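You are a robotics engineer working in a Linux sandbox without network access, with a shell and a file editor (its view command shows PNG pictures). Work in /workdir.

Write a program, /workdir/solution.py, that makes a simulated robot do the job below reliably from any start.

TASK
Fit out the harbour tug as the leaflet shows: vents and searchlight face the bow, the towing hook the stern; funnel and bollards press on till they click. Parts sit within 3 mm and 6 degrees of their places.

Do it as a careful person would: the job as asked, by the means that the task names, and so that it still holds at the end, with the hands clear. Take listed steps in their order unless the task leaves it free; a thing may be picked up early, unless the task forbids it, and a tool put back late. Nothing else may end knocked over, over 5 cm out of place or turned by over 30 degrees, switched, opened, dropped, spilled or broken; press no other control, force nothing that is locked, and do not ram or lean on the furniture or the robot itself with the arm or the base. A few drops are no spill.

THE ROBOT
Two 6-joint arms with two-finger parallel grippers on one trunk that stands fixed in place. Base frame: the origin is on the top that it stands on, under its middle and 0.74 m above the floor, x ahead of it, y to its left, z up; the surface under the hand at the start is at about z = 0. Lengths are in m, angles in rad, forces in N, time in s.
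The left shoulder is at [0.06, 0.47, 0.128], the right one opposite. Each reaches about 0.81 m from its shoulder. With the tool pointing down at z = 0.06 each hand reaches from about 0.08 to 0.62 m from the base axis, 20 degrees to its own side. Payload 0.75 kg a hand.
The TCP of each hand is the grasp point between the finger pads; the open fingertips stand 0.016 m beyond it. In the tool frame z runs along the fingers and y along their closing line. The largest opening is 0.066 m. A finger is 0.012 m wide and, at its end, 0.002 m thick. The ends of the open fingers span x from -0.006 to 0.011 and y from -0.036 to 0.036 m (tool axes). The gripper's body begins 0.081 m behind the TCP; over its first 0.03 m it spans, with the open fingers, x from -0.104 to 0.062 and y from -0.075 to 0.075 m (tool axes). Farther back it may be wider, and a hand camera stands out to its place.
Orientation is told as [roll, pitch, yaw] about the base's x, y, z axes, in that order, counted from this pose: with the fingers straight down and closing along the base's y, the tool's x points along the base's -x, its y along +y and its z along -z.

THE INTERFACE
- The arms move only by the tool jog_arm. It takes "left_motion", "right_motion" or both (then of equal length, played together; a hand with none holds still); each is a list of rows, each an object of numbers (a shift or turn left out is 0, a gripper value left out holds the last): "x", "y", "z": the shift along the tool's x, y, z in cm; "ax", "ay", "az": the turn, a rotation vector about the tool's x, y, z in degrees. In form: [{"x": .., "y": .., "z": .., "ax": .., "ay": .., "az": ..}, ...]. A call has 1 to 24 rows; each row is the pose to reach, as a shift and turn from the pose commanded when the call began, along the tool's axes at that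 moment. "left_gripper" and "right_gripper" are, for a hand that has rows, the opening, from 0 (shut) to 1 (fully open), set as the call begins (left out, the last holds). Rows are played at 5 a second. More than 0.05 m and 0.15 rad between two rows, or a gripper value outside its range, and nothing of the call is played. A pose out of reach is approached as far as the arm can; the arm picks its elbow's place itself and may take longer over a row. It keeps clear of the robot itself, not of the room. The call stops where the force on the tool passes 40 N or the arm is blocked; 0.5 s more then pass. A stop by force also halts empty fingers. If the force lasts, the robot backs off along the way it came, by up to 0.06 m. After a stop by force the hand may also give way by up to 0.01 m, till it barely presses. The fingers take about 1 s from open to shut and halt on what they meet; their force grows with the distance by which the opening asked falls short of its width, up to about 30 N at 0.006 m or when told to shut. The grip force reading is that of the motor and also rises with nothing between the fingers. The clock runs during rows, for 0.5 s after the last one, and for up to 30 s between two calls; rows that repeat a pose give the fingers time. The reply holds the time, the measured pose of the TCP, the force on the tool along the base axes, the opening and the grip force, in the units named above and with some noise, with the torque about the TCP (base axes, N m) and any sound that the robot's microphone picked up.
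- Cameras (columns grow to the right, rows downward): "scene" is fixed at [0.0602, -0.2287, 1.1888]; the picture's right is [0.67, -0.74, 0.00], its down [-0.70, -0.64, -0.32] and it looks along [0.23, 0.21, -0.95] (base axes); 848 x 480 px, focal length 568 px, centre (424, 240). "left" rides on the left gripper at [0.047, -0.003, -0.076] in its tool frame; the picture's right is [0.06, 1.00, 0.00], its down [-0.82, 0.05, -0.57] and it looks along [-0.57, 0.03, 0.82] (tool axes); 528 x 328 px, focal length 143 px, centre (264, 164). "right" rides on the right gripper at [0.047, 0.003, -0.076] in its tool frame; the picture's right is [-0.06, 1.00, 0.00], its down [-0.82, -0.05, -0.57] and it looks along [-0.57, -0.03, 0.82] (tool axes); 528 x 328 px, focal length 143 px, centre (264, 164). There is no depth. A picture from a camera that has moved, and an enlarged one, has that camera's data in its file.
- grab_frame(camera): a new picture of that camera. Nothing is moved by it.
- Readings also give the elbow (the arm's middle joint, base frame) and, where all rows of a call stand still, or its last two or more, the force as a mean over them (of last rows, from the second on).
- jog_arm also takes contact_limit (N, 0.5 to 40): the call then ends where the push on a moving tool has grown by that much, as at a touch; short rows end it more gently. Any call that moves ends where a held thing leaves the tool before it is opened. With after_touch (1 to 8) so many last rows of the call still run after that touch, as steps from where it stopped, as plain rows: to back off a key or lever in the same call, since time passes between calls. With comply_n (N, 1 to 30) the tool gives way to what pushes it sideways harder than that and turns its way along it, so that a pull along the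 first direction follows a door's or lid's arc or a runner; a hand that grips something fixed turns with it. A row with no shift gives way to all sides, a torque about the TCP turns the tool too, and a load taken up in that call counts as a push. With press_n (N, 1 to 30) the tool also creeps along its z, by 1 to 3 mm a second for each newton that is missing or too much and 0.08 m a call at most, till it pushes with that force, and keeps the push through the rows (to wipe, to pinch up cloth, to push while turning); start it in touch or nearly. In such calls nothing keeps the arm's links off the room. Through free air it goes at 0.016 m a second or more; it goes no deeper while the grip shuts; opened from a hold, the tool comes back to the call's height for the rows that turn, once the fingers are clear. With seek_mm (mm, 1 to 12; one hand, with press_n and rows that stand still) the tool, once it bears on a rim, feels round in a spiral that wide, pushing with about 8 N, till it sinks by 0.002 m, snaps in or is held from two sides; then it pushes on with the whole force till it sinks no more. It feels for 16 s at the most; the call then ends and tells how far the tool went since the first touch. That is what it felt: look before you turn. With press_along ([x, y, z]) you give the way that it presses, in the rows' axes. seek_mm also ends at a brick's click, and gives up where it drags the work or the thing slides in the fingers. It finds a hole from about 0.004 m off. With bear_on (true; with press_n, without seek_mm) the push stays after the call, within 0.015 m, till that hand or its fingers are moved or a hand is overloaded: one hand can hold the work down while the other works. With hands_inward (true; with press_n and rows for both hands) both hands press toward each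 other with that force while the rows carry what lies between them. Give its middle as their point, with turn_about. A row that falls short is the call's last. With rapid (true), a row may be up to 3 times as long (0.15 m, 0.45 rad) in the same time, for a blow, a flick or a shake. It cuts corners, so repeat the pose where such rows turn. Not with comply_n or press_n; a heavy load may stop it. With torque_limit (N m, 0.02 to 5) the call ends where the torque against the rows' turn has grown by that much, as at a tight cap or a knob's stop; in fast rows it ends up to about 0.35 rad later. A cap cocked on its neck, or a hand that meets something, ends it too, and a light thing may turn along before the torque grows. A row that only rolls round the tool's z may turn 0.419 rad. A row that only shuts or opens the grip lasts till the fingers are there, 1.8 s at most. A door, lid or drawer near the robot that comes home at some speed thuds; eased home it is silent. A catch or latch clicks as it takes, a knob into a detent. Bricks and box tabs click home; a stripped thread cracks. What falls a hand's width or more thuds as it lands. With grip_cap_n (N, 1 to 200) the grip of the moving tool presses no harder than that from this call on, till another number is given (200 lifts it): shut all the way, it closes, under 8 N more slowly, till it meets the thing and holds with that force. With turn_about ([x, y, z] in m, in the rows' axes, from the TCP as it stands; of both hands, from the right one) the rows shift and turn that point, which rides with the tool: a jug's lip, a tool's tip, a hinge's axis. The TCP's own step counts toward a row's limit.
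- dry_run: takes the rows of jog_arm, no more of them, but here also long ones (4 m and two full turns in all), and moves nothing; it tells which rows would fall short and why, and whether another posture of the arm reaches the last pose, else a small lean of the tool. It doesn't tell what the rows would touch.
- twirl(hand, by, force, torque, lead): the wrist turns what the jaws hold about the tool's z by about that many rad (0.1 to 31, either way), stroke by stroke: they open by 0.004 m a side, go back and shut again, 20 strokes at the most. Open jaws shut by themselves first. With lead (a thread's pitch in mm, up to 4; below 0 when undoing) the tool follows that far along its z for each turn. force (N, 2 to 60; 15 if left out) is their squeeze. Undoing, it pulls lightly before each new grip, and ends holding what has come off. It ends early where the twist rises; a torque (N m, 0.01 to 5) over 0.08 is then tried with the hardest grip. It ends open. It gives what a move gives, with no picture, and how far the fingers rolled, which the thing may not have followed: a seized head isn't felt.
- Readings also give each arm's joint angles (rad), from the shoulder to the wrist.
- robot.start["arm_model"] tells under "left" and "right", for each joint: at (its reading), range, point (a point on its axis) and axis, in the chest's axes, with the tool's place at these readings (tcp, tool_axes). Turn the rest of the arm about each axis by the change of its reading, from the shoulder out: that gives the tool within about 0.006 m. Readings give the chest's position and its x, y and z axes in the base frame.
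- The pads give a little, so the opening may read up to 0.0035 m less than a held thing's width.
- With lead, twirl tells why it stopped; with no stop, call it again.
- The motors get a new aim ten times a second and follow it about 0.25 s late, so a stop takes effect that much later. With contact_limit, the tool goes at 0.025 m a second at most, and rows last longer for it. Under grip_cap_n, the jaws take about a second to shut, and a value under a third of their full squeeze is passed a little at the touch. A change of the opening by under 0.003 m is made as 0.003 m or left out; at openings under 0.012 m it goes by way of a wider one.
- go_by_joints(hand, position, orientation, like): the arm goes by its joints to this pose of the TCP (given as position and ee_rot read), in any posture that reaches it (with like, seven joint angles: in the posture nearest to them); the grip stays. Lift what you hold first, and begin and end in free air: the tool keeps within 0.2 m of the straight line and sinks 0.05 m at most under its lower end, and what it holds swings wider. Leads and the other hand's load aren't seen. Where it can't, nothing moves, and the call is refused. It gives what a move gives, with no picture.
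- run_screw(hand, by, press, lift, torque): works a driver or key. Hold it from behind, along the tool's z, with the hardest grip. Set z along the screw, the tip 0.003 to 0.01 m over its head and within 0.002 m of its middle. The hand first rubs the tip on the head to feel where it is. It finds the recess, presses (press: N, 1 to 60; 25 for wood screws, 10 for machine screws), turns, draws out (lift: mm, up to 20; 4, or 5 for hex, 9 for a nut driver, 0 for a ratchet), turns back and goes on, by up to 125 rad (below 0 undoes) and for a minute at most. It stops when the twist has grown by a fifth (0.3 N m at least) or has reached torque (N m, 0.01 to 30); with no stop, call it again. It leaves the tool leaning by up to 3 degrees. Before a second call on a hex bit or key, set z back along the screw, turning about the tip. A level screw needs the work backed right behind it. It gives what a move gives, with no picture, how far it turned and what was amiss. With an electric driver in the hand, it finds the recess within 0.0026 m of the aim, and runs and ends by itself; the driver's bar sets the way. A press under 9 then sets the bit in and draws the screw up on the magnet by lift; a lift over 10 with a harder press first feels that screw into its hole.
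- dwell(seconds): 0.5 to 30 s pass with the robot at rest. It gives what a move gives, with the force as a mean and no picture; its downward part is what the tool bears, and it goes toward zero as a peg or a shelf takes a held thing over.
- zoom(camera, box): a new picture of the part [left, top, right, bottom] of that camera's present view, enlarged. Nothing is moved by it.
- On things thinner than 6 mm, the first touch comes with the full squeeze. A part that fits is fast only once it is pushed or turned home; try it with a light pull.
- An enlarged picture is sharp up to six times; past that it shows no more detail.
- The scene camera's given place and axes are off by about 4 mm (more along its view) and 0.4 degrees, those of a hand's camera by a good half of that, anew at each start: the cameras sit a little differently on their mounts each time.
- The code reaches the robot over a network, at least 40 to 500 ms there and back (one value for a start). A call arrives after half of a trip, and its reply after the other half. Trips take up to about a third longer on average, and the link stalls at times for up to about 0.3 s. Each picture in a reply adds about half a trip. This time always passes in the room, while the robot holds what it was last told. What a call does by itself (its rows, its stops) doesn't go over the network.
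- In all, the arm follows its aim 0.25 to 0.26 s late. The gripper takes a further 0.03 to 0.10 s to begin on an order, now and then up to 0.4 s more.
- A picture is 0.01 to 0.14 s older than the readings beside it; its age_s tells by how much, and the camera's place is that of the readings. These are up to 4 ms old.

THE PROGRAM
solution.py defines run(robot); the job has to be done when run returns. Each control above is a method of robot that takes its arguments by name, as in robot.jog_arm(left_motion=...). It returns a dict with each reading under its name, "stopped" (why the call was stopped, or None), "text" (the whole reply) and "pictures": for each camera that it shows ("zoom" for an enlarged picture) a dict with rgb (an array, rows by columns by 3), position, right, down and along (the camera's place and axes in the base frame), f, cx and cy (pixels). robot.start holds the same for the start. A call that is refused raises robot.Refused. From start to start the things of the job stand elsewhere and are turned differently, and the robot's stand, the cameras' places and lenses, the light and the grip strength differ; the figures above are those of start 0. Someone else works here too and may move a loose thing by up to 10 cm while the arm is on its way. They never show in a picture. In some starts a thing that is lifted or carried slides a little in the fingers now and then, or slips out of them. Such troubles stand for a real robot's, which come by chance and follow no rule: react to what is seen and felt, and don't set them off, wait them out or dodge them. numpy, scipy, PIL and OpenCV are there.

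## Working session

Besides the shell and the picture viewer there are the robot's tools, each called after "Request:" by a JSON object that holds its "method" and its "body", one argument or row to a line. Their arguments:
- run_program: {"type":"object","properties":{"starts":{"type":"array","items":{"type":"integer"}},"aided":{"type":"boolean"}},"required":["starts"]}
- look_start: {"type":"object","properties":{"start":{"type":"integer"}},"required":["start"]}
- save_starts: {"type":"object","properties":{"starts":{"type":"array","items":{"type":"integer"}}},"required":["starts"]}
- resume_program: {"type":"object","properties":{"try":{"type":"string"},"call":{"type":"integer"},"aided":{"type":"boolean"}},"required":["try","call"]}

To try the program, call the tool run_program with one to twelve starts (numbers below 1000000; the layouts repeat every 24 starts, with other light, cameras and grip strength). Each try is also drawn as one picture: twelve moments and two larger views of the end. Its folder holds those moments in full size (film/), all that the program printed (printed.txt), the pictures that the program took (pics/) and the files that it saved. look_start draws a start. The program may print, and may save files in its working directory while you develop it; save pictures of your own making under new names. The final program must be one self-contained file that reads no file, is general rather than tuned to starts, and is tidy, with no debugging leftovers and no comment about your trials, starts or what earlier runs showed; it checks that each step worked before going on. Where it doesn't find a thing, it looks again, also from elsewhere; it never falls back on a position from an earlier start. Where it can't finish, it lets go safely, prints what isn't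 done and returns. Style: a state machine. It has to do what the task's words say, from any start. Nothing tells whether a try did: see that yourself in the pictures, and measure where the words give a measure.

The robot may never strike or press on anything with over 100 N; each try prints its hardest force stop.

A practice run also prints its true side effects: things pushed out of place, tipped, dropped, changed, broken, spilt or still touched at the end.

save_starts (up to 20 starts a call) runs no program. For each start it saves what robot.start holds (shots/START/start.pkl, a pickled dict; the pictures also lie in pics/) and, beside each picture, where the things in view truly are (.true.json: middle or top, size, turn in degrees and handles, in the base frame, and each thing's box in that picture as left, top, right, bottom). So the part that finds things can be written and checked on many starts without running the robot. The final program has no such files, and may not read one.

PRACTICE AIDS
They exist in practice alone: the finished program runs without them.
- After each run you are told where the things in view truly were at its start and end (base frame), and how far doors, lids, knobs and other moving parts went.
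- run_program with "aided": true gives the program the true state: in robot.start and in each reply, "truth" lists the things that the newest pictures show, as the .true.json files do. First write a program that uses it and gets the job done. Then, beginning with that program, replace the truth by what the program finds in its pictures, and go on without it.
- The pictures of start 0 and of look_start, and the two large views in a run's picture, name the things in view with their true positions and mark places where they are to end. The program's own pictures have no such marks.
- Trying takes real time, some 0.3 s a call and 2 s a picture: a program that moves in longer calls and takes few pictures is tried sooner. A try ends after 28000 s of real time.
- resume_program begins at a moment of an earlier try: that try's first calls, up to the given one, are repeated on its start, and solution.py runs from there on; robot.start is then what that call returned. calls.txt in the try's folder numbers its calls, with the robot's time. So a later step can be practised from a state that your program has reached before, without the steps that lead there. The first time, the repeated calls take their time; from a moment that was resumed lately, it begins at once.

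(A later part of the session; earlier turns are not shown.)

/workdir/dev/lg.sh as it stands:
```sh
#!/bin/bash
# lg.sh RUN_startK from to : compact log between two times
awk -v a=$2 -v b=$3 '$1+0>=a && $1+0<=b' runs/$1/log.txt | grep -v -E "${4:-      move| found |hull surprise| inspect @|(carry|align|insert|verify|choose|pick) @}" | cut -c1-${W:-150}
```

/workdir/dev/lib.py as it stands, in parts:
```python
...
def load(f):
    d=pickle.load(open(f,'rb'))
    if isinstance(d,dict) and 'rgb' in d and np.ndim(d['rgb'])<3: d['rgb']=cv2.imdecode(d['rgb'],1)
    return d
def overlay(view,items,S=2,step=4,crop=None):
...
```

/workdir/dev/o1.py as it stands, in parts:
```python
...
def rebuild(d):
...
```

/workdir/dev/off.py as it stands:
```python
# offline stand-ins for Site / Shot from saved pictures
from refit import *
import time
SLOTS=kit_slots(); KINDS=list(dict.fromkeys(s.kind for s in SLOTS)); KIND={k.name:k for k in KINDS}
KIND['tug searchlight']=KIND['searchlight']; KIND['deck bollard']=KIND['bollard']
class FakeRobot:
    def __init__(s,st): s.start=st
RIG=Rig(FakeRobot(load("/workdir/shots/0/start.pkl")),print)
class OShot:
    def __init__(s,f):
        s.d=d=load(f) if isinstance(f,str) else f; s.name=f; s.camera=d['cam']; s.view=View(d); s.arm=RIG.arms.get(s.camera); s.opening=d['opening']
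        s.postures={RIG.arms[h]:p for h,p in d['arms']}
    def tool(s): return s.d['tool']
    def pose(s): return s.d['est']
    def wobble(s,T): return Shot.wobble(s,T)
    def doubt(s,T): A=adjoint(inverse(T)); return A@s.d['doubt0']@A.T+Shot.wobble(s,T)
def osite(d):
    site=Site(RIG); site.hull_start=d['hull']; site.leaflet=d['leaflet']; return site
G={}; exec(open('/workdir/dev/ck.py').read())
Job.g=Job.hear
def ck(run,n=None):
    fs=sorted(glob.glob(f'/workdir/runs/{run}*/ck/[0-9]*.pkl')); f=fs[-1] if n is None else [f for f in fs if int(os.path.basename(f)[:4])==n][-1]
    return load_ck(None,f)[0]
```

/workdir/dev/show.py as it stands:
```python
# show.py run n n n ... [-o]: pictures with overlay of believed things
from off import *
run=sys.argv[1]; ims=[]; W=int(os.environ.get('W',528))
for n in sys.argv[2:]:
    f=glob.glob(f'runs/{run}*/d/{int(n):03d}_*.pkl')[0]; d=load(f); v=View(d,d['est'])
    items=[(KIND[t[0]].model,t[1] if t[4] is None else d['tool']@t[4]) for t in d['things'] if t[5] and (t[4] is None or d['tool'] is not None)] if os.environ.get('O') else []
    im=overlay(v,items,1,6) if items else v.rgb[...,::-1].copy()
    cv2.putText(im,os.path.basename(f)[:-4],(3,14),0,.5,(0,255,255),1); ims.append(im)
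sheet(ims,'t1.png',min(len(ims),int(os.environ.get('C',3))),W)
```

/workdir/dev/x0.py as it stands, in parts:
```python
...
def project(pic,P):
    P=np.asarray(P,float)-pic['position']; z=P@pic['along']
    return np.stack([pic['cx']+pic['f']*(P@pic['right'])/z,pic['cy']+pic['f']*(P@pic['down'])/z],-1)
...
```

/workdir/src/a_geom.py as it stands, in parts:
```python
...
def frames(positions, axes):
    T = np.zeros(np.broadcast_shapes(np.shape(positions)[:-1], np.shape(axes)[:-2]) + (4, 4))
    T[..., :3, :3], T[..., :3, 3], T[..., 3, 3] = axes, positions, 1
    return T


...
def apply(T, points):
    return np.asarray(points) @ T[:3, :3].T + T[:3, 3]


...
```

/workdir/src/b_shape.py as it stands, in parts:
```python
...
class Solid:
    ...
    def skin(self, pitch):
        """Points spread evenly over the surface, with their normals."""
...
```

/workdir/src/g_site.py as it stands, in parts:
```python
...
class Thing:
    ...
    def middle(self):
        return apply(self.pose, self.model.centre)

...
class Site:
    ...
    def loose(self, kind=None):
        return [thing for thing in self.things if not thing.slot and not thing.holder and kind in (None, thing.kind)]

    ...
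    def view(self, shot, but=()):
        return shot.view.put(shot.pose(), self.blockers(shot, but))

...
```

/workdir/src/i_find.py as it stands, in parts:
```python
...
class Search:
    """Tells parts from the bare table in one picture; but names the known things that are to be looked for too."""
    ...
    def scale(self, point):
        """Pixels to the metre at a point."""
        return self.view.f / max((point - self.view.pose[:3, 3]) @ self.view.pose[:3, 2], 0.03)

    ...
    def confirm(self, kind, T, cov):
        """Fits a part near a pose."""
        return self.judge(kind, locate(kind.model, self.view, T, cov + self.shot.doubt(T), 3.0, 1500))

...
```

Request:
{"method": "run_program", "body": {
  "starts": [36,37,38,42,43,44,45,46,47,51,54,57]
}}

```text
start 36: the program ran to its end; ended at 1142 s after 859 calls; force stops 0; side effects: none; picture: runs/027_start36/film.png
truly, at the start (base frame, m): ballast weight middle [0.15, -0.06, 0.011], turned 86.0 degrees; drive motor middle [0.472, -0.003, 0.014], turned 143.0 degrees; battery pack middle [0.415, -0.286, 0.013], turned 146.0 degrees; radio receiver middle [0.263, -0.214, 0.011], turned 18.0 degrees; engine casing middle [0.356, 0.339, 0.023], turned -25.0 degrees; cowl vent middle [0.185, 0.289, 0.021], turned -29.0 degrees; cowl vent middle [0.224, -0.023, 0.021], turned 135.0 degrees; deckhouse middle [0.509, -0.144, 0.025], turned -26.0 degrees; wheelhouse middle [0.25, -0.297, 0.02], turned 176.0 degrees; wheelhouse roof middle [0.422, -0.423, 0.01], turned 172.0 degrees; tug searchlight middle [0.309, -0.249, 0.013], turned 8.0 degrees; mast middle [0.234, -0.096, 0.065], turned -9.0 degrees; anchor winch middle [0.111, -0.237, 0.015], turned -59.0 degrees;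 towing post middle [0.193, 0.226, 0.014], turned -131.0 degrees; lifeboat middle [0.291, 0.185, 0.013], turned -28.0 degrees; funnel middle [0.507, 0.178, 0.016], turned -147.0 degrees
truly, at the end (base frame, m): ballast weight middle [0.37, -0.013, 0.075], turned -90.0 degrees; radio receiver middle [0.37, -0.114, 0.075], turned -90.0 degrees; engine casing middle [0.37, 0.008, 0.087], turned -90.0 degrees; cowl vent middle [0.388, 0.031, 0.121], turned -90.0 degrees; cowl vent middle [0.352, 0.031, 0.121], turned -90.0 degrees; deckhouse middle [0.369, -0.093, 0.089], turned -90.0 degrees; wheelhouse middle [0.369, -0.11, 0.126], turned -90.0 degrees; wheelhouse roof middle [0.369, -0.11, 0.15], turned -90.0 degrees; tug searchlight middle [0.368, -0.111, 0.164], turned -90.0 degrees; mast middle [0.37, -0.16, 0.143], turned 90.0 degrees; anchor winch middle [0.37, -0.205, 0.093], turned -90.0 degrees; towing post middle [0.37, 0.074, 0.092], turned -90.0 degrees; lifeboat middle [0.37, 0.125, 0.091], turned 90.0 degrees; funnel middle [0.37, -0.012, 0.131], turned -165.0 degrees; deck bollard middle [0.333, 0.115, 0.089], turned 163.0 degrees; deck bollard middle [0.41, -0.172, 0.089], turned -153.0 degrees
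The tug is fitted out.
fitted 20 time 1141.9 real 1184 cpu 122

start 37: the program ran to its end; ended at 1422 s after 973 calls; force stops 0; side effects: none; picture: runs/027_start37/film.png
truly, at the start (base frame, m): ballast weight middle [0.036, -0.264, 0.011], turned 150.0 degrees; drive motor middle [0.228, 0.075, 0.014], turned 138.0 degrees; battery pack middle [0.49, -0.204, 0.013], turned -177.0 degrees; radio receiver middle [0.274, -0.529, 0.011], turned 19.0 degrees; engine casing middle [0.125, 0.115, 0.023], turned 74.0 degrees; cowl vent middle [0.32, 0.263, 0.021], turned -172.0 degrees; cowl vent middle [0.171, -0.15, 0.021], turned 101.0 degrees; deckhouse middle [0.426, -0.503, 0.025], turned 112.0 degrees; wheelhouse middle [0.049, -0.166, 0.02], turned 93.0 degrees; wheelhouse roof middle [0.522, -0.285, 0.01], turned -169.0 degrees; tug searchlight middle [0.191, -0.214, 0.013], turned 15.0 degrees; mast middle [0.534, -0.407, 0.065], turned -162.0 degrees; anchor winch middle [0.178, -0.387, 0.015], turned -17.0 degrees; towing post middle [0.518, 0.095, 0.014], turned -146.0 degrees; lifeboat middle [0.478, 0.041, 0.013], turned -5.0 degrees; funnel middle [0.288, 0.008, 0.016], turned -101.0 degrees
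truly, at the end (base frame, m): engine casing middle [0.37, -0.091, 0.087], turned -90.0 degrees; cowl vent middle [0.352, -0.068, 0.121], turned -90.0 degrees; cowl vent middle [0.388, -0.068, 0.121], turned -90.0 degrees; deckhouse middle [0.37, -0.192, 0.089], turned -90.0 degrees; wheelhouse middle [0.37, -0.208, 0.126], turned -90.0 degrees; wheelhouse roof middle [0.37, -0.207, 0.15], turned -90.0 degrees; tug searchlight middle [0.37, -0.208, 0.164], turned -90.0 degrees; mast middle [0.37, -0.26, 0.143], turned 89.0 degrees; anchor winch middle [0.37, -0.305, 0.093], turned -90.0 degrees; towing post middle [0.37, -0.026, 0.092], turned -90.0 degrees; lifeboat middle [0.37, 0.025, 0.091], turned -90.0 degrees; funnel middle [0.37, -0.111, 0.131], turned -81.0 degrees; deck bollard middle [0.33, -0.272, 0.089], turned -37.0 degrees; deck bollard middle [0.407, 0.015, 0.089], turned -155.0 degrees; deck bollard middle [0.333, 0.015, 0.089], turned 145.0 degrees; deck bollard middle [0.41, -0.272, 0.089], turned -92.0 degrees
The tug is fitted out.
fitted 20 time 1421.4 real 1372 cpu 103

start 38: the program ran to its end; ended at 1191 s after 976 calls; force stops 0; side effects: none; picture: runs/027_start38/film.png
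truly, at the start (base frame, m): ballast weight middle [0.245, 0.342, 0.011], turned 33.0 degrees; drive motor middle [0.247, 0.157, 0.014], turned 3.0 degrees; battery pack middle [0.295, -0.201, 0.013], turned 86.0 degrees; radio receiver middle [0.15, -0.05, 0.011], turned 81.0 degrees; engine casing middle [0.121, 0.302, 0.023], turned 97.0 degrees; cowl vent middle [0.441, 0.233, 0.021], turned 131.0 degrees; cowl vent middle [0.15, 0.183, 0.021], turned 39.0 degrees; deckhouse middle [0.273, -0.337, 0.025], turned 89.0 degrees; wheelhouse middle [0.26, 0.057, 0.02], turned -132.0 degrees; wheelhouse roof middle [0.64, -0.238, 0.01], turned -129.0 degrees; tug searchlight middle [0.086, -0.081, 0.013], turned -22.0 degrees; mast middle [0.472, -0.3, 0.065], turned -97.0 degrees; anchor winch middle [0.0, -0.207, 0.015], turned -63.0 degrees; towing post middle [0.314, 0.249, 0.014], turned 126.0 degrees; lifeboat middle [0.484, 0.125, 0.013], turned 97.0 degrees; funnel middle [0.476, -0.121, 0.016], turned -165.0 degrees
truly, at the end (base frame, m): ballast weight middle [0.37, -0.012, 0.075], turned 90.0 degrees; drive motor middle [0.37, 0.03, 0.078], turned 90.0 degrees; engine casing middle [0.37, 0.008, 0.087], turned -90.0 degrees; cowl vent middle [0.387, 0.032, 0.121], turned -90.0 degrees; cowl vent middle [0.352, 0.032, 0.121], turned -90.0 degrees; deckhouse middle [0.37, -0.093, 0.089], turned -90.0 degrees; wheelhouse middle [0.371, -0.108, 0.126], turned -90.0 degrees; wheelhouse roof middle [0.371, -0.108, 0.15], turned -90.0 degrees; tug searchlight middle [0.371, -0.108, 0.164], turned -90.0 degrees; mast middle [0.37, -0.16, 0.143], turned -90.0 degrees; anchor winch middle [0.37, -0.205, 0.093], turned 90.0 degrees; towing post middle [0.37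, 0.074, 0.092], turned -90.0 degrees; lifeboat middle [0.37, 0.125, 0.091], turned 90.0 degrees; funnel middle [0.37, -0.012, 0.131], turned 133.0 degrees; deck bollard middle [0.41, -0.172, 0.089], turned -168.0 degrees; deck bollard middle [0.33, -0.172, 0.089], turned 65.0 degrees
The tug is fitted out.
fitted 20 time 1190.8 real 1260 cpu 113

start 42: the program ran to its end; ended at 1227 s after 768 calls; force stops 0; side effects: none; picture: runs/027_start42/film.png
truly, at the start (base frame, m): ballast weight middle [0.14, 0.196, 0.011], turned -38.0 degrees; drive motor middle [0.256, 0.298, 0.014], turned -126.0 degrees; battery pack middle [0.51, 0.081, 0.013], turned -62.0 degrees; radio receiver middle [0.258, -0.041, 0.011], turned 31.0 degrees; engine casing middle [0.355, 0.314, 0.023], turned -21.0 degrees; cowl vent middle [0.258, 0.021, 0.021], turned 70.0 degrees; cowl vent middle [0.241, 0.438, 0.021], turned 165.0 degrees; deckhouse middle [0.16, -0.121, 0.025], turned -15.0 degrees; wheelhouse middle [0.261, 0.146, 0.02], turned -179.0 degrees; wheelhouse roof middle [0.252, -0.268, 0.01], turned 75.0 degrees; tug searchlight middle [0.221, 0.012, 0.013], turned -75.0 degrees; mast middle [0.113, -0.202, 0.065], turned 23.0 degrees; anchor winch middle [0.28, -0.137, 0.015], turned 121.0 degrees; towing post middle [0.198, 0.35, 0.014], turned -72.0 degrees; lifeboat middle [0.057, 0.333, 0.013], turned 156.0 degrees; funnel middle [0.5, 0.31, 0.016], turned 128.0 degrees
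truly, at the end (base frame, m): engine casing middle [0.369, 0.109, 0.087], turned -90.0 degrees; cowl vent middle [0.409, 0.422, 0.021], turned 60.0 degrees; cowl vent middle [0.388, 0.132, 0.121], turned -91.0 degrees; deckhouse middle [0.37, 0.008, 0.089], turned -90.0 degrees; wheelhouse middle [0.261, 0.146, 0.02], turned -179.0 degrees; wheelhouse roof middle [0.252, -0.268, 0.01], turned 75.0 degrees; tug searchlight middle [0.221, 0.012, 0.013], turned -75.0 degrees; mast middle [0.113, -0.202, 0.065], turned 23.0 degrees; anchor winch middle [0.37, -0.105, 0.093], turned -90.0 degrees; towing post middle [0.37, 0.174, 0.092], turned -90.0 degrees; lifeboat middle [0.37, 0.225, 0.091], turned 90.0 degrees; funnel middle [0.5, 0.31, 0.016], turned 128.0 degrees; deck bollard middle [0.407, 0.215, 0.089], turned -148.0 degrees; deck bollard middle [0.33, -0.072, 0.089], turned -38.0 degrees; deck bollard middle [0.333, 0.215, 0.089], turned 169.0 degrees; deck bollard middle [0.41, -0.072, 0.089], turned -174.0 degrees
Not fitted: cowl vent, funnel, wheelhouse, wheelhouse roof, searchlight, mast
fitted 14 time 1227.2 real 1256 cpu 192

start 43: the program ran to its end; ended at 1140 s after 775 calls; force stops 0; side effects: none; picture: runs/027_start43/film.png
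truly, at the start (base frame, m): ballast weight middle [0.391, 0.193, 0.011], turned 6.0 degrees; drive motor middle [0.158, -0.062, 0.014], turned 167.0 degrees; battery pack middle [0.196, -0.192, 0.013], turned 5.0 degrees; radio receiver middle [0.118, -0.139, 0.011], turned 135.0 degrees; engine casing middle [0.23, 0.36, 0.023], turned -165.0 degrees; cowl vent middle [0.225, 0.229, 0.021], turned -43.0 degrees; cowl vent middle [0.442, 0.264, 0.021], turned 156.0 degrees; deckhouse middle [0.36, -0.476, 0.025], turned 96.0 degrees; wheelhouse middle [0.276, -0.473, 0.02], turned 18.0 degrees; wheelhouse roof middle [0.256, -0.066, 0.01], turned 132.0 degrees; tug searchlight middle [0.209, 0.026, 0.013], turned -115.0 degrees; mast middle [0.255, -0.359, 0.065], turned -122.0 degrees; anchor winch middle [0.201, -0.287, 0.015], turned -88.0 degrees; towing post middle [0.186, 0.122, 0.014], turned -62.0 degrees; lifeboat middle [0.492, -0.009, 0.013], turned 20.0 degrees; funnel middle [0.372, 0.306, 0.016], turned 57.0 degrees
truly, at the end (base frame, m): ballast weight middle [0.37, -0.013, 0.075], turned 89.0 degrees; battery pack middle [0.37, -0.072, 0.077], turned 90.0 degrees; radio receiver middle [0.37, -0.114, 0.075], turned -90.0 degrees; engine casing middle [0.37, 0.008, 0.087], turned -90.0 degrees; cowl vent middle [0.352, 0.032, 0.121], turned -90.0 degrees; cowl vent middle [0.388, 0.032, 0.121], turned -90.0 degrees; deckhouse middle [0.369, -0.092, 0.089], turned -90.0 degrees; wheelhouse middle [0.369, -0.108, 0.126], turned -90.0 degrees; wheelhouse roof middle [0.369, -0.108, 0.15], turned 90.0 degrees; tug searchlight middle [0.369, -0.109, 0.164], turned -90.0 degrees; mast middle [0.37, -0.16, 0.143], turned 89.0 degrees; anchor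 winch middle [0.37, -0.205, 0.093], turned -90.0 degrees; towing post middle [0.37, 0.074, 0.092], turned -90.0 degrees; lifeboat middle [0.37, 0.125, 0.091], turned 90.0 degrees; funnel middle [0.37, -0.012, 0.131], turned 108.0 degrees; deck bollard middle [0.33, -0.172, 0.089], turned -36.0 degrees
The tug is fitted out.
fitted 20 time 1139.8 real 1108 cpu 82

start 44: the program ran to its end; ended at 1076 s after 830 calls; force stops 0; side effects: none; picture: runs/027_start44/film.png
truly, at the start (base frame, m): ballast weight middle [0.216, -0.062, 0.011], turned -172.0 degrees; drive motor middle [0.512, 0.156, 0.014], turned 160.0 degrees; battery pack middle [0.301, -0.152, 0.013], turned -3.0 degrees; radio receiver middle [0.256, 0.123, 0.011], turned 127.0 degrees; engine casing middle [0.388, 0.439, 0.023], turned 82.0 degrees; cowl vent middle [0.332, 0.264, 0.021], turned -149.0 degrees; cowl vent middle [0.085, 0.008, 0.021], turned -108.0 degrees; deckhouse middle [0.542, -0.308, 0.025], turned -46.0 degrees; wheelhouse middle [0.197, -0.334, 0.02], turned -142.0 degrees; wheelhouse roof middle [0.26, 0.029, 0.01], turned 105.0 degrees; tug searchlight middle [0.518, -0.197, 0.013], turned 23.0 degrees; mast middle [0.413, -0.33, 0.065], turned -73.0 degrees; anchor winch middle [0.03, -0.125, 0.015], turned -81.0 degrees; towing post middle [0.235, 0.441, 0.014], turned 10.0 degrees; lifeboat middle [0.557, 0.279, 0.013], turned -133.0 degrees; funnel middle [0.267, 0.225, 0.016], turned 8.0 degrees
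truly, at the end (base frame, m): engine casing middle [0.369, 0.109, 0.087], turned -90.0 degrees; cowl vent middle [0.387, 0.132, 0.121], turned -90.0 degrees; cowl vent middle [0.352, 0.132, 0.121], turned -90.0 degrees; deckhouse middle [0.37, 0.007, 0.089], turned -90.0 degrees; wheelhouse middle [0.369, -0.01, 0.126], turned 90.0 degrees; wheelhouse roof middle [0.369, -0.01, 0.15], turned 90.0 degrees; tug searchlight middle [0.369, -0.01, 0.164], turned -90.0 degrees; mast middle [0.37, -0.06, 0.143], turned 90.0 degrees; anchor winch middle [0.37, -0.105, 0.093], turned -90.0 degrees; towing post middle [0.37, 0.174, 0.092], turned -90.0 degrees; lifeboat middle [0.37, 0.225, 0.091], turned 90.0 degrees; funnel middle [0.369, 0.089, 0.131], turned 59.0 degrees; deck bollard middle [0.407, 0.215, 0.089], turned -173.0 degrees; deck bollard middle [0.41, -0.072, 0.089], turned 162.0 degrees; deck bollard middle [0.33, -0.072, 0.089], turned -46.0 degrees; deck bollard middle [0.333, 0.215, 0.089], turned 172.0 degrees
The tug is fitted out.
fitted 20 time 1075.7 real 1078 cpu 91

start 45: the program ran to its end; ended at 1862 s after 1212 calls; force stops 0; side effects: none; picture: runs/027_start45/film.png
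truly, at the start (base frame, m): ballast weight middle [0.181, 0.107, 0.011], turned 39.0 degrees; drive motor middle [0.466, 0.267, 0.014], turned 175.0 degrees; battery pack middle [0.506, -0.098, 0.013], turned -120.0 degrees; radio receiver middle [0.227, -0.015, 0.011], turned 16.0 degrees; engine casing middle [0.332, 0.342, 0.023], turned -40.0 degrees; cowl vent middle [0.055, 0.23, 0.021], turned -136.0 degrees; cowl vent middle [0.223, 0.354, 0.021], turned -167.0 degrees; deckhouse middle [0.058, -0.254, 0.025], turned -179.0 degrees; wheelhouse middle [0.271, -0.125, 0.02], turned -80.0 degrees; wheelhouse roof middle [0.538, -0.252, 0.01], turned -162.0 degrees; tug searchlight middle [0.269, -0.26, 0.013], turned -74.0 degrees; mast middle [0.527, 0.078, 0.065], turned -34.0 degrees; anchor winch middle [0.36, -0.29, 0.015], turned 27.0 degrees; towing post middle [0.131, 0.191, 0.014], turned -139.0 degrees; lifeboat middle [0.558, 0.382, 0.013], turned 33.0 degrees; funnel middle [0.275, 0.1, 0.016], turned -94.0 degrees
truly, at the end (base frame, m): engine casing middle [0.37, 0.109, 0.087], turned -90.0 degrees; cowl vent middle [0.388, 0.132, 0.121], turned -90.0 degrees; cowl vent middle [0.351, 0.133, 0.121], turned -90.0 degrees; deckhouse middle [0.37, 0.007, 0.089], turned -90.0 degrees; wheelhouse middle [0.369, -0.009, 0.126], turned -90.0 degrees; wheelhouse roof middle [0.369, -0.009, 0.15], turned -90.0 degrees; tug searchlight middle [0.369, -0.009, 0.164], turned -90.0 degrees; mast middle [0.37, -0.06, 0.143], turned -90.0 degrees; anchor winch middle [0.37, -0.105, 0.093], turned -90.0 degrees; towing post middle [0.37, 0.174, 0.092], turned -90.0 degrees; lifeboat middle [0.37, 0.225, 0.091], turned -90.0 degrees; funnel middle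 [0.37, 0.089, 0.131], turned 167.0 degrees; deck bollard middle [0.333, 0.215, 0.089], turned -177.0 degrees; deck bollard middle [0.33, -0.072, 0.089], turned -36.0 degrees; deck bollard middle [0.407, 0.215, 0.089], turned -19.0 degrees; deck bollard middle [0.41, -0.072, 0.089], turned -154.0 degrees
The tug is fitted out.
fitted 20 time 1862.2 real 2013 cpu 340

start 46: the program ran to its end; ended at 1231 s after 1031 calls; force stops 0; side effects: none; picture: runs/027_start46/film.png
truly, at the start (base frame, m): ballast weight middle [0.342, 0.27, 0.011], turned 122.0 degrees; drive motor middle [0.273, -0.01, 0.014], turned 177.0 degrees; battery pack middle [0.091, -0.245, 0.013], turned 52.0 degrees; radio receiver middle [0.205, -0.154, 0.011], turned 60.0 degrees; engine casing middle [0.349, 0.41, 0.023], turned 98.0 degrees; cowl vent middle [0.282, 0.287, 0.021], turned 173.0 degrees; cowl vent middle [0.293, 0.107, 0.021], turned -68.0 degrees; deckhouse middle [0.594, -0.337, 0.025], turned 15.0 degrees; wheelhouse middle [0.189, -0.094, 0.02], turned 83.0 degrees; wheelhouse roof middle [0.353, -0.314, 0.01], turned 84.0 degrees; tug searchlight middle [0.05, -0.303, 0.013], turned -167.0 degrees; mast middle [0.467, -0.171, 0.065], turned -13.0 degrees; anchor winch middle [0.332, -0.245, 0.015], turned -122.0 degrees; towing post middle [0.204, 0.154, 0.014], turned -82.0 degrees; lifeboat middle [0.472, 0.3, 0.013], turned 79.0 degrees; funnel middle [0.475, 0.155, 0.016], turned 67.0 degrees
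truly, at the end (base frame, m): ballast weight middle [0.37, 0.038, 0.075], turned -91.0 degrees; battery pack middle [0.37, -0.021, 0.077], turned -90.0 degrees; radio receiver middle [0.37, -0.064, 0.075], turned 90.0 degrees; engine casing middle [0.37, 0.058, 0.087], turned -90.0 degrees; cowl vent middle [0.388, 0.081, 0.121], turned -90.0 degrees; cowl vent middle [0.352, 0.081, 0.121], turned -91.0 degrees; deckhouse middle [0.37, -0.043, 0.089], turned -90.0 degrees; wheelhouse middle [0.371, -0.059, 0.126], turned 90.0 degrees; wheelhouse roof middle [0.371, -0.059, 0.15], turned 90.0 degrees; tug searchlight middle [0.371, -0.06, 0.164], turned -90.0 degrees; mast middle [0.37, -0.11, 0.143], turned 90.0 degrees; anchor winch middle [0.37, -0.155, 0.093], turned 90.0 degrees; towing post middle [0.37, 0.124, 0.092], turned -90.0 degrees; lifeboat middle [0.37, 0.175, 0.091], turned 90.0 degrees; funnel middle [0.37, 0.038, 0.131], turned -150.0 degrees; deck bollard middle [0.333, 0.165, 0.089], turned 153.0 degrees
The tug is fitted out.
fitted 20 time 1230.5 real 1328 cpu 145

start 47: the program ran to its end; ended at 1616 s after 982 calls; force stops 1, the hardest at 40 N; side effects: none; picture: runs/027_start47/film.png
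truly, at the start (base frame, m): ballast weight middle [0.396, 0.364, 0.011], turned 72.0 degrees; drive motor middle [0.203, 0.385, 0.014], turned 116.0 degrees; battery pack middle [0.368, -0.314, 0.013], turned 116.0 degrees; radio receiver middle [0.236, 0.139, 0.011], turned 42.0 degrees; engine casing middle [0.308, 0.493, 0.023], turned -174.0 degrees; cowl vent middle [0.147, 0.195, 0.021], turned 139.0 degrees; cowl vent middle [0.28, 0.095, 0.021], turned -63.0 degrees; deckhouse middle [0.563, -0.254, 0.025], turned -176.0 degrees; wheelhouse middle [0.169, -0.131, 0.02], turned -32.0 degrees; wheelhouse roof middle [0.491, -0.01, 0.01], turned 97.0 degrees; tug searchlight middle [0.229, -0.14, 0.013], turned 63.0 degrees; mast middle [0.472, -0.157, 0.065], turned -146.0 degrees; anchor winch middle [0.333, -0.261, 0.015], turned -121.0 degrees; funnel middle [0.164, 0.104, 0.016], turned 1.0 degrees; deck bollard middle [0.263, 0.224, 0.008], turned -117.0 degrees; deck bollard middle [0.247, -0.069, 0.008], turned 151.0 degrees
truly, at the end (base frame, m): ballast weight middle [0.37, 0.138, 0.075], turned -90.0 degrees; radio receiver middle [0.37, 0.037, 0.075], turned -90.0 degrees; engine casing middle [0.37, 0.158, 0.087], turned -90.0 degrees; cowl vent middle [0.388, 0.181, 0.121], turned -90.0 degrees; cowl vent middle [0.352, 0.181, 0.121], turned -90.0 degrees; deckhouse middle [0.369, 0.058, 0.089], turned -90.0 degrees; wheelhouse middle [0.369, 0.042, 0.126], turned 90.0 degrees; wheelhouse roof middle [0.369, 0.042, 0.15], turned 90.0 degrees; tug searchlight middle [0.369, 0.042, 0.164], turned -91.0 degrees; mast middle [0.37, -0.01, 0.143], turned 90.0 degrees; anchor winch middle [0.37, -0.055, 0.093], turned -90.0 degrees; towing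 post middle [0.37, 0.224, 0.092], turned -90.0 degrees; lifeboat middle [0.37, 0.275, 0.091], turned 90.0 degrees; funnel middle [0.37, 0.138, 0.131], turned -157.0 degrees; deck bollard middle [0.333, 0.265, 0.089], turned 12.0 degrees; deck bollard middle [0.41, -0.022, 0.089], turned -159.0 degrees
The tug is fitted out.
fitted 20 time 1616.2 real 1525 cpu 123

start 51: the program ran to its end; ended at 1649 s after 952 calls; force stops 0; side effects: none; picture: runs/027_start51/film.png
truly, at the start (base frame, m): ballast weight middle [0.126, -0.041, 0.011], turned 2.0 degrees; drive motor middle [0.334, 0.391, 0.014], turned -112.0 degrees; battery pack middle [0.254, -0.283, 0.013], turned -47.0 degrees; radio receiver middle [0.207, 0.166, 0.011], turned -1.0 degrees; engine casing middle [0.133, 0.069, 0.023], turned 71.0 degrees; cowl vent middle [0.271, 0.173, 0.021], turned 54.0 degrees; cowl vent middle [0.39, 0.397, 0.021], turned -38.0 degrees; deckhouse middle [0.567, -0.317, 0.025], turned 107.0 degrees; wheelhouse middle [0.124, -0.124, 0.02], turned 12.0 degrees; wheelhouse roof middle [0.254, -0.036, 0.01], turned 88.0 degrees; tug searchlight middle [0.491, -0.192, 0.013], turned -92.0 degrees; mast middle [0.365, -0.206, 0.065], turned -151.0 degrees; anchor winch middle [0.504, -0.14, 0.015], turned 140.0 degrees; towing post middle [0.27, 0.126, 0.014], turned -21.0 degrees; lifeboat middle [0.09, 0.341, 0.013], turned 33.0 degrees; funnel middle [0.477, 0.124, 0.016], turned 153.0 degrees
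truly, at the end (base frame, m): ballast weight middle [0.37, 0.088, 0.075], turned 90.0 degrees; drive motor middle [0.37, 0.13, 0.078], turned -90.0 degrees; radio receiver middle [0.37, -0.014, 0.075], turned -90.0 degrees; engine casing middle [0.37, 0.108, 0.087], turned -90.0 degrees; cowl vent middle [0.352, 0.132, 0.121], turned -90.0 degrees; cowl vent middle [0.387, 0.132, 0.121], turned -90.0 degrees; deckhouse middle [0.37, 0.007, 0.089], turned -90.0 degrees; wheelhouse middle [0.37, -0.01, 0.126], turned 90.0 degrees; wheelhouse roof middle [0.37, -0.01, 0.15], turned 90.0 degrees; tug searchlight middle [0.37, -0.01, 0.164], turned -90.0 degrees; mast middle [0.37, -0.06, 0.143], turned -90.0 degrees; anchor winch middle [0.37, -0.105, 0.093], turned -90.0 degrees; towing post middle [0.37, 0.174, 0.092], turned -90.0 degrees; lifeboat middle [0.37, 0.225, 0.091], turned 90.0 degrees; funnel middle [0.369, 0.088, 0.131], turned 116.0 degrees; deck bollard middle [0.407, 0.215, 0.089], turned -172.0 degrees
The tug is fitted out.
fitted 20 time 1648.3 real 1506 cpu 114

start 54: the program ran to its end; ended at 1323 s after 1049 calls; force stops 0; side effects: none; picture: runs/027_start54/film.png
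truly, at the start (base frame, m): ballast weight middle [0.128, 0.272, 0.011], turned 76.0 degrees; drive motor middle [0.168, -0.005, 0.014], turned 3.0 degrees; battery pack middle [0.443, -0.191, 0.013], turned 131.0 degrees; radio receiver middle [0.249, 0.21, 0.011], turned -141.0 degrees; engine casing middle [0.259, 0.353, 0.023], turned -167.0 degrees; cowl vent middle [0.429, 0.235, 0.021], turned -15.0 degrees; cowl vent middle [0.082, -0.01, 0.021], turned -39.0 degrees; deckhouse middle [0.47, -0.329, 0.025], turned -35.0 degrees; wheelhouse middle [0.436, -0.081, 0.02], turned -172.0 degrees; wheelhouse roof middle [-0.022, -0.203, 0.01], turned -76.0 degrees; tug searchlight middle [0.19, 0.045, 0.013], turned 6.0 degrees; mast middle [0.249, -0.269, 0.065], turned 14.0 degrees; anchor winch middle [0.13, -0.242, 0.015], turned -169.0 degrees; towing post middle [0.238, -0.124, 0.014], turned 102.0 degrees; lifeboat middle [0.179, 0.16, 0.013], turned 139.0 degrees; funnel middle [0.431, 0.125, 0.016], turned 2.0 degrees
truly, at the end (base frame, m): ballast weight middle [0.32, 0.038, 0.075], turned -90.0 degrees; drive motor middle [0.32, 0.079, 0.078], turned -90.0 degrees; battery pack middle [0.32, -0.022, 0.077], turned -90.0 degrees; radio receiver middle [0.32, -0.063, 0.075], turned -90.0 degrees; engine casing middle [0.32, 0.058, 0.087], turned -90.0 degrees; cowl vent middle [0.338, 0.082, 0.121], turned -90.0 degrees; cowl vent middle [0.302, 0.081, 0.121], turned -90.0 degrees; deckhouse middle [0.32, -0.043, 0.089], turned -90.0 degrees; wheelhouse middle [0.32, -0.06, 0.126], turned 90.0 degrees; wheelhouse roof middle [0.32, -0.059, 0.15], turned 90.0 degrees; tug searchlight middle [0.321, -0.059, 0.164], turned -91.0 degrees; mast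 middle [0.32, -0.11, 0.143], turned -91.0 degrees; anchor winch middle [0.32, -0.155, 0.093], turned 90.0 degrees; towing post middle [0.32, 0.124, 0.092], turned -90.0 degrees; lifeboat middle [0.32, 0.175, 0.091], turned -90.0 degrees; funnel middle [0.32, 0.038, 0.131], turned -151.0 degrees
The tug is fitted out.
fitted 20 time 1323.2 real 1318 cpu 89

start 57: the program ran to its end; ended at 1558 s after 1169 calls; force stops 0; side effects: none; picture: runs/027_start57/film.png
truly, at the start (base frame, m): ballast weight middle [0.233, -0.092, 0.011], turned -155.0 degrees; drive motor middle [0.397, 0.235, 0.014], turned -105.0 degrees; battery pack middle [0.189, 0.028, 0.013], turned 9.0 degrees; radio receiver middle [0.122, -0.064, 0.011], turned -125.0 degrees; engine casing middle [0.369, 0.398, 0.023], turned -41.0 degrees; cowl vent middle [0.498, 0.075, 0.021], turned 110.0 degrees; cowl vent middle [0.185, 0.128, 0.021], turned 65.0 degrees; deckhouse middle [0.425, -0.357, 0.025], turned -4.0 degrees; wheelhouse middle [0.265, 0.132, 0.02], turned -19.0 degrees; wheelhouse roof middle [0.069, -0.236, 0.01], turned 145.0 degrees; tug searchlight middle [0.324, -0.34, 0.013], turned -78.0 degrees; mast middle [0.439, -0.288, 0.065], turned -69.0 degrees; anchor winch middle [0.236, -0.252, 0.015], turned 91.0 degrees; towing post middle [0.485, -0.103, 0.014], turned 162.0 degrees; lifeboat middle [0.269, 0.322, 0.013], turned 7.0 degrees; funnel middle [0.223, 0.395, 0.016], turned 127.0 degrees
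truly, at the end (base frame, m): engine casing middle [0.369, 0.059, 0.087], turned -90.0 degrees; cowl vent middle [0.351, 0.082, 0.121], turned -91.0 degrees; cowl vent middle [0.387, 0.083, 0.121], turned -90.0 degrees; deckhouse middle [0.369, -0.043, 0.089], turned -90.0 degrees; wheelhouse middle [0.369, -0.06, 0.126], turned -90.0 degrees; wheelhouse roof middle [0.369, -0.06, 0.15], turned -90.0 degrees; tug searchlight middle [0.368, -0.06, 0.164], turned -90.0 degrees; mast middle [0.37, -0.11, 0.143], turned 89.0 degrees; anchor winch middle [0.37, -0.155, 0.093], turned 90.0 degrees; towing post middle [0.37, 0.124, 0.092], turned -90.0 degrees; lifeboat middle [0.37, 0.175, 0.091], turned 90.0 degrees; funnel middle [0.369, 0.039, 0.131], turned 118.0 degrees; deck bollard middle [0.333, 0.165, 0.089], turned 51.0 degrees; deck bollard middle [0.41, -0.122, 0.089], turned 163.0 degrees; deck bollard middle [0.407, 0.165, 0.089], turned -177.0 degrees; deck bollard middle [0.33, -0.122, 0.089], turned -22.0 degrees
The tug is fitted out.
fitted 20 time 1558.3 real 1489 cpu 144
```

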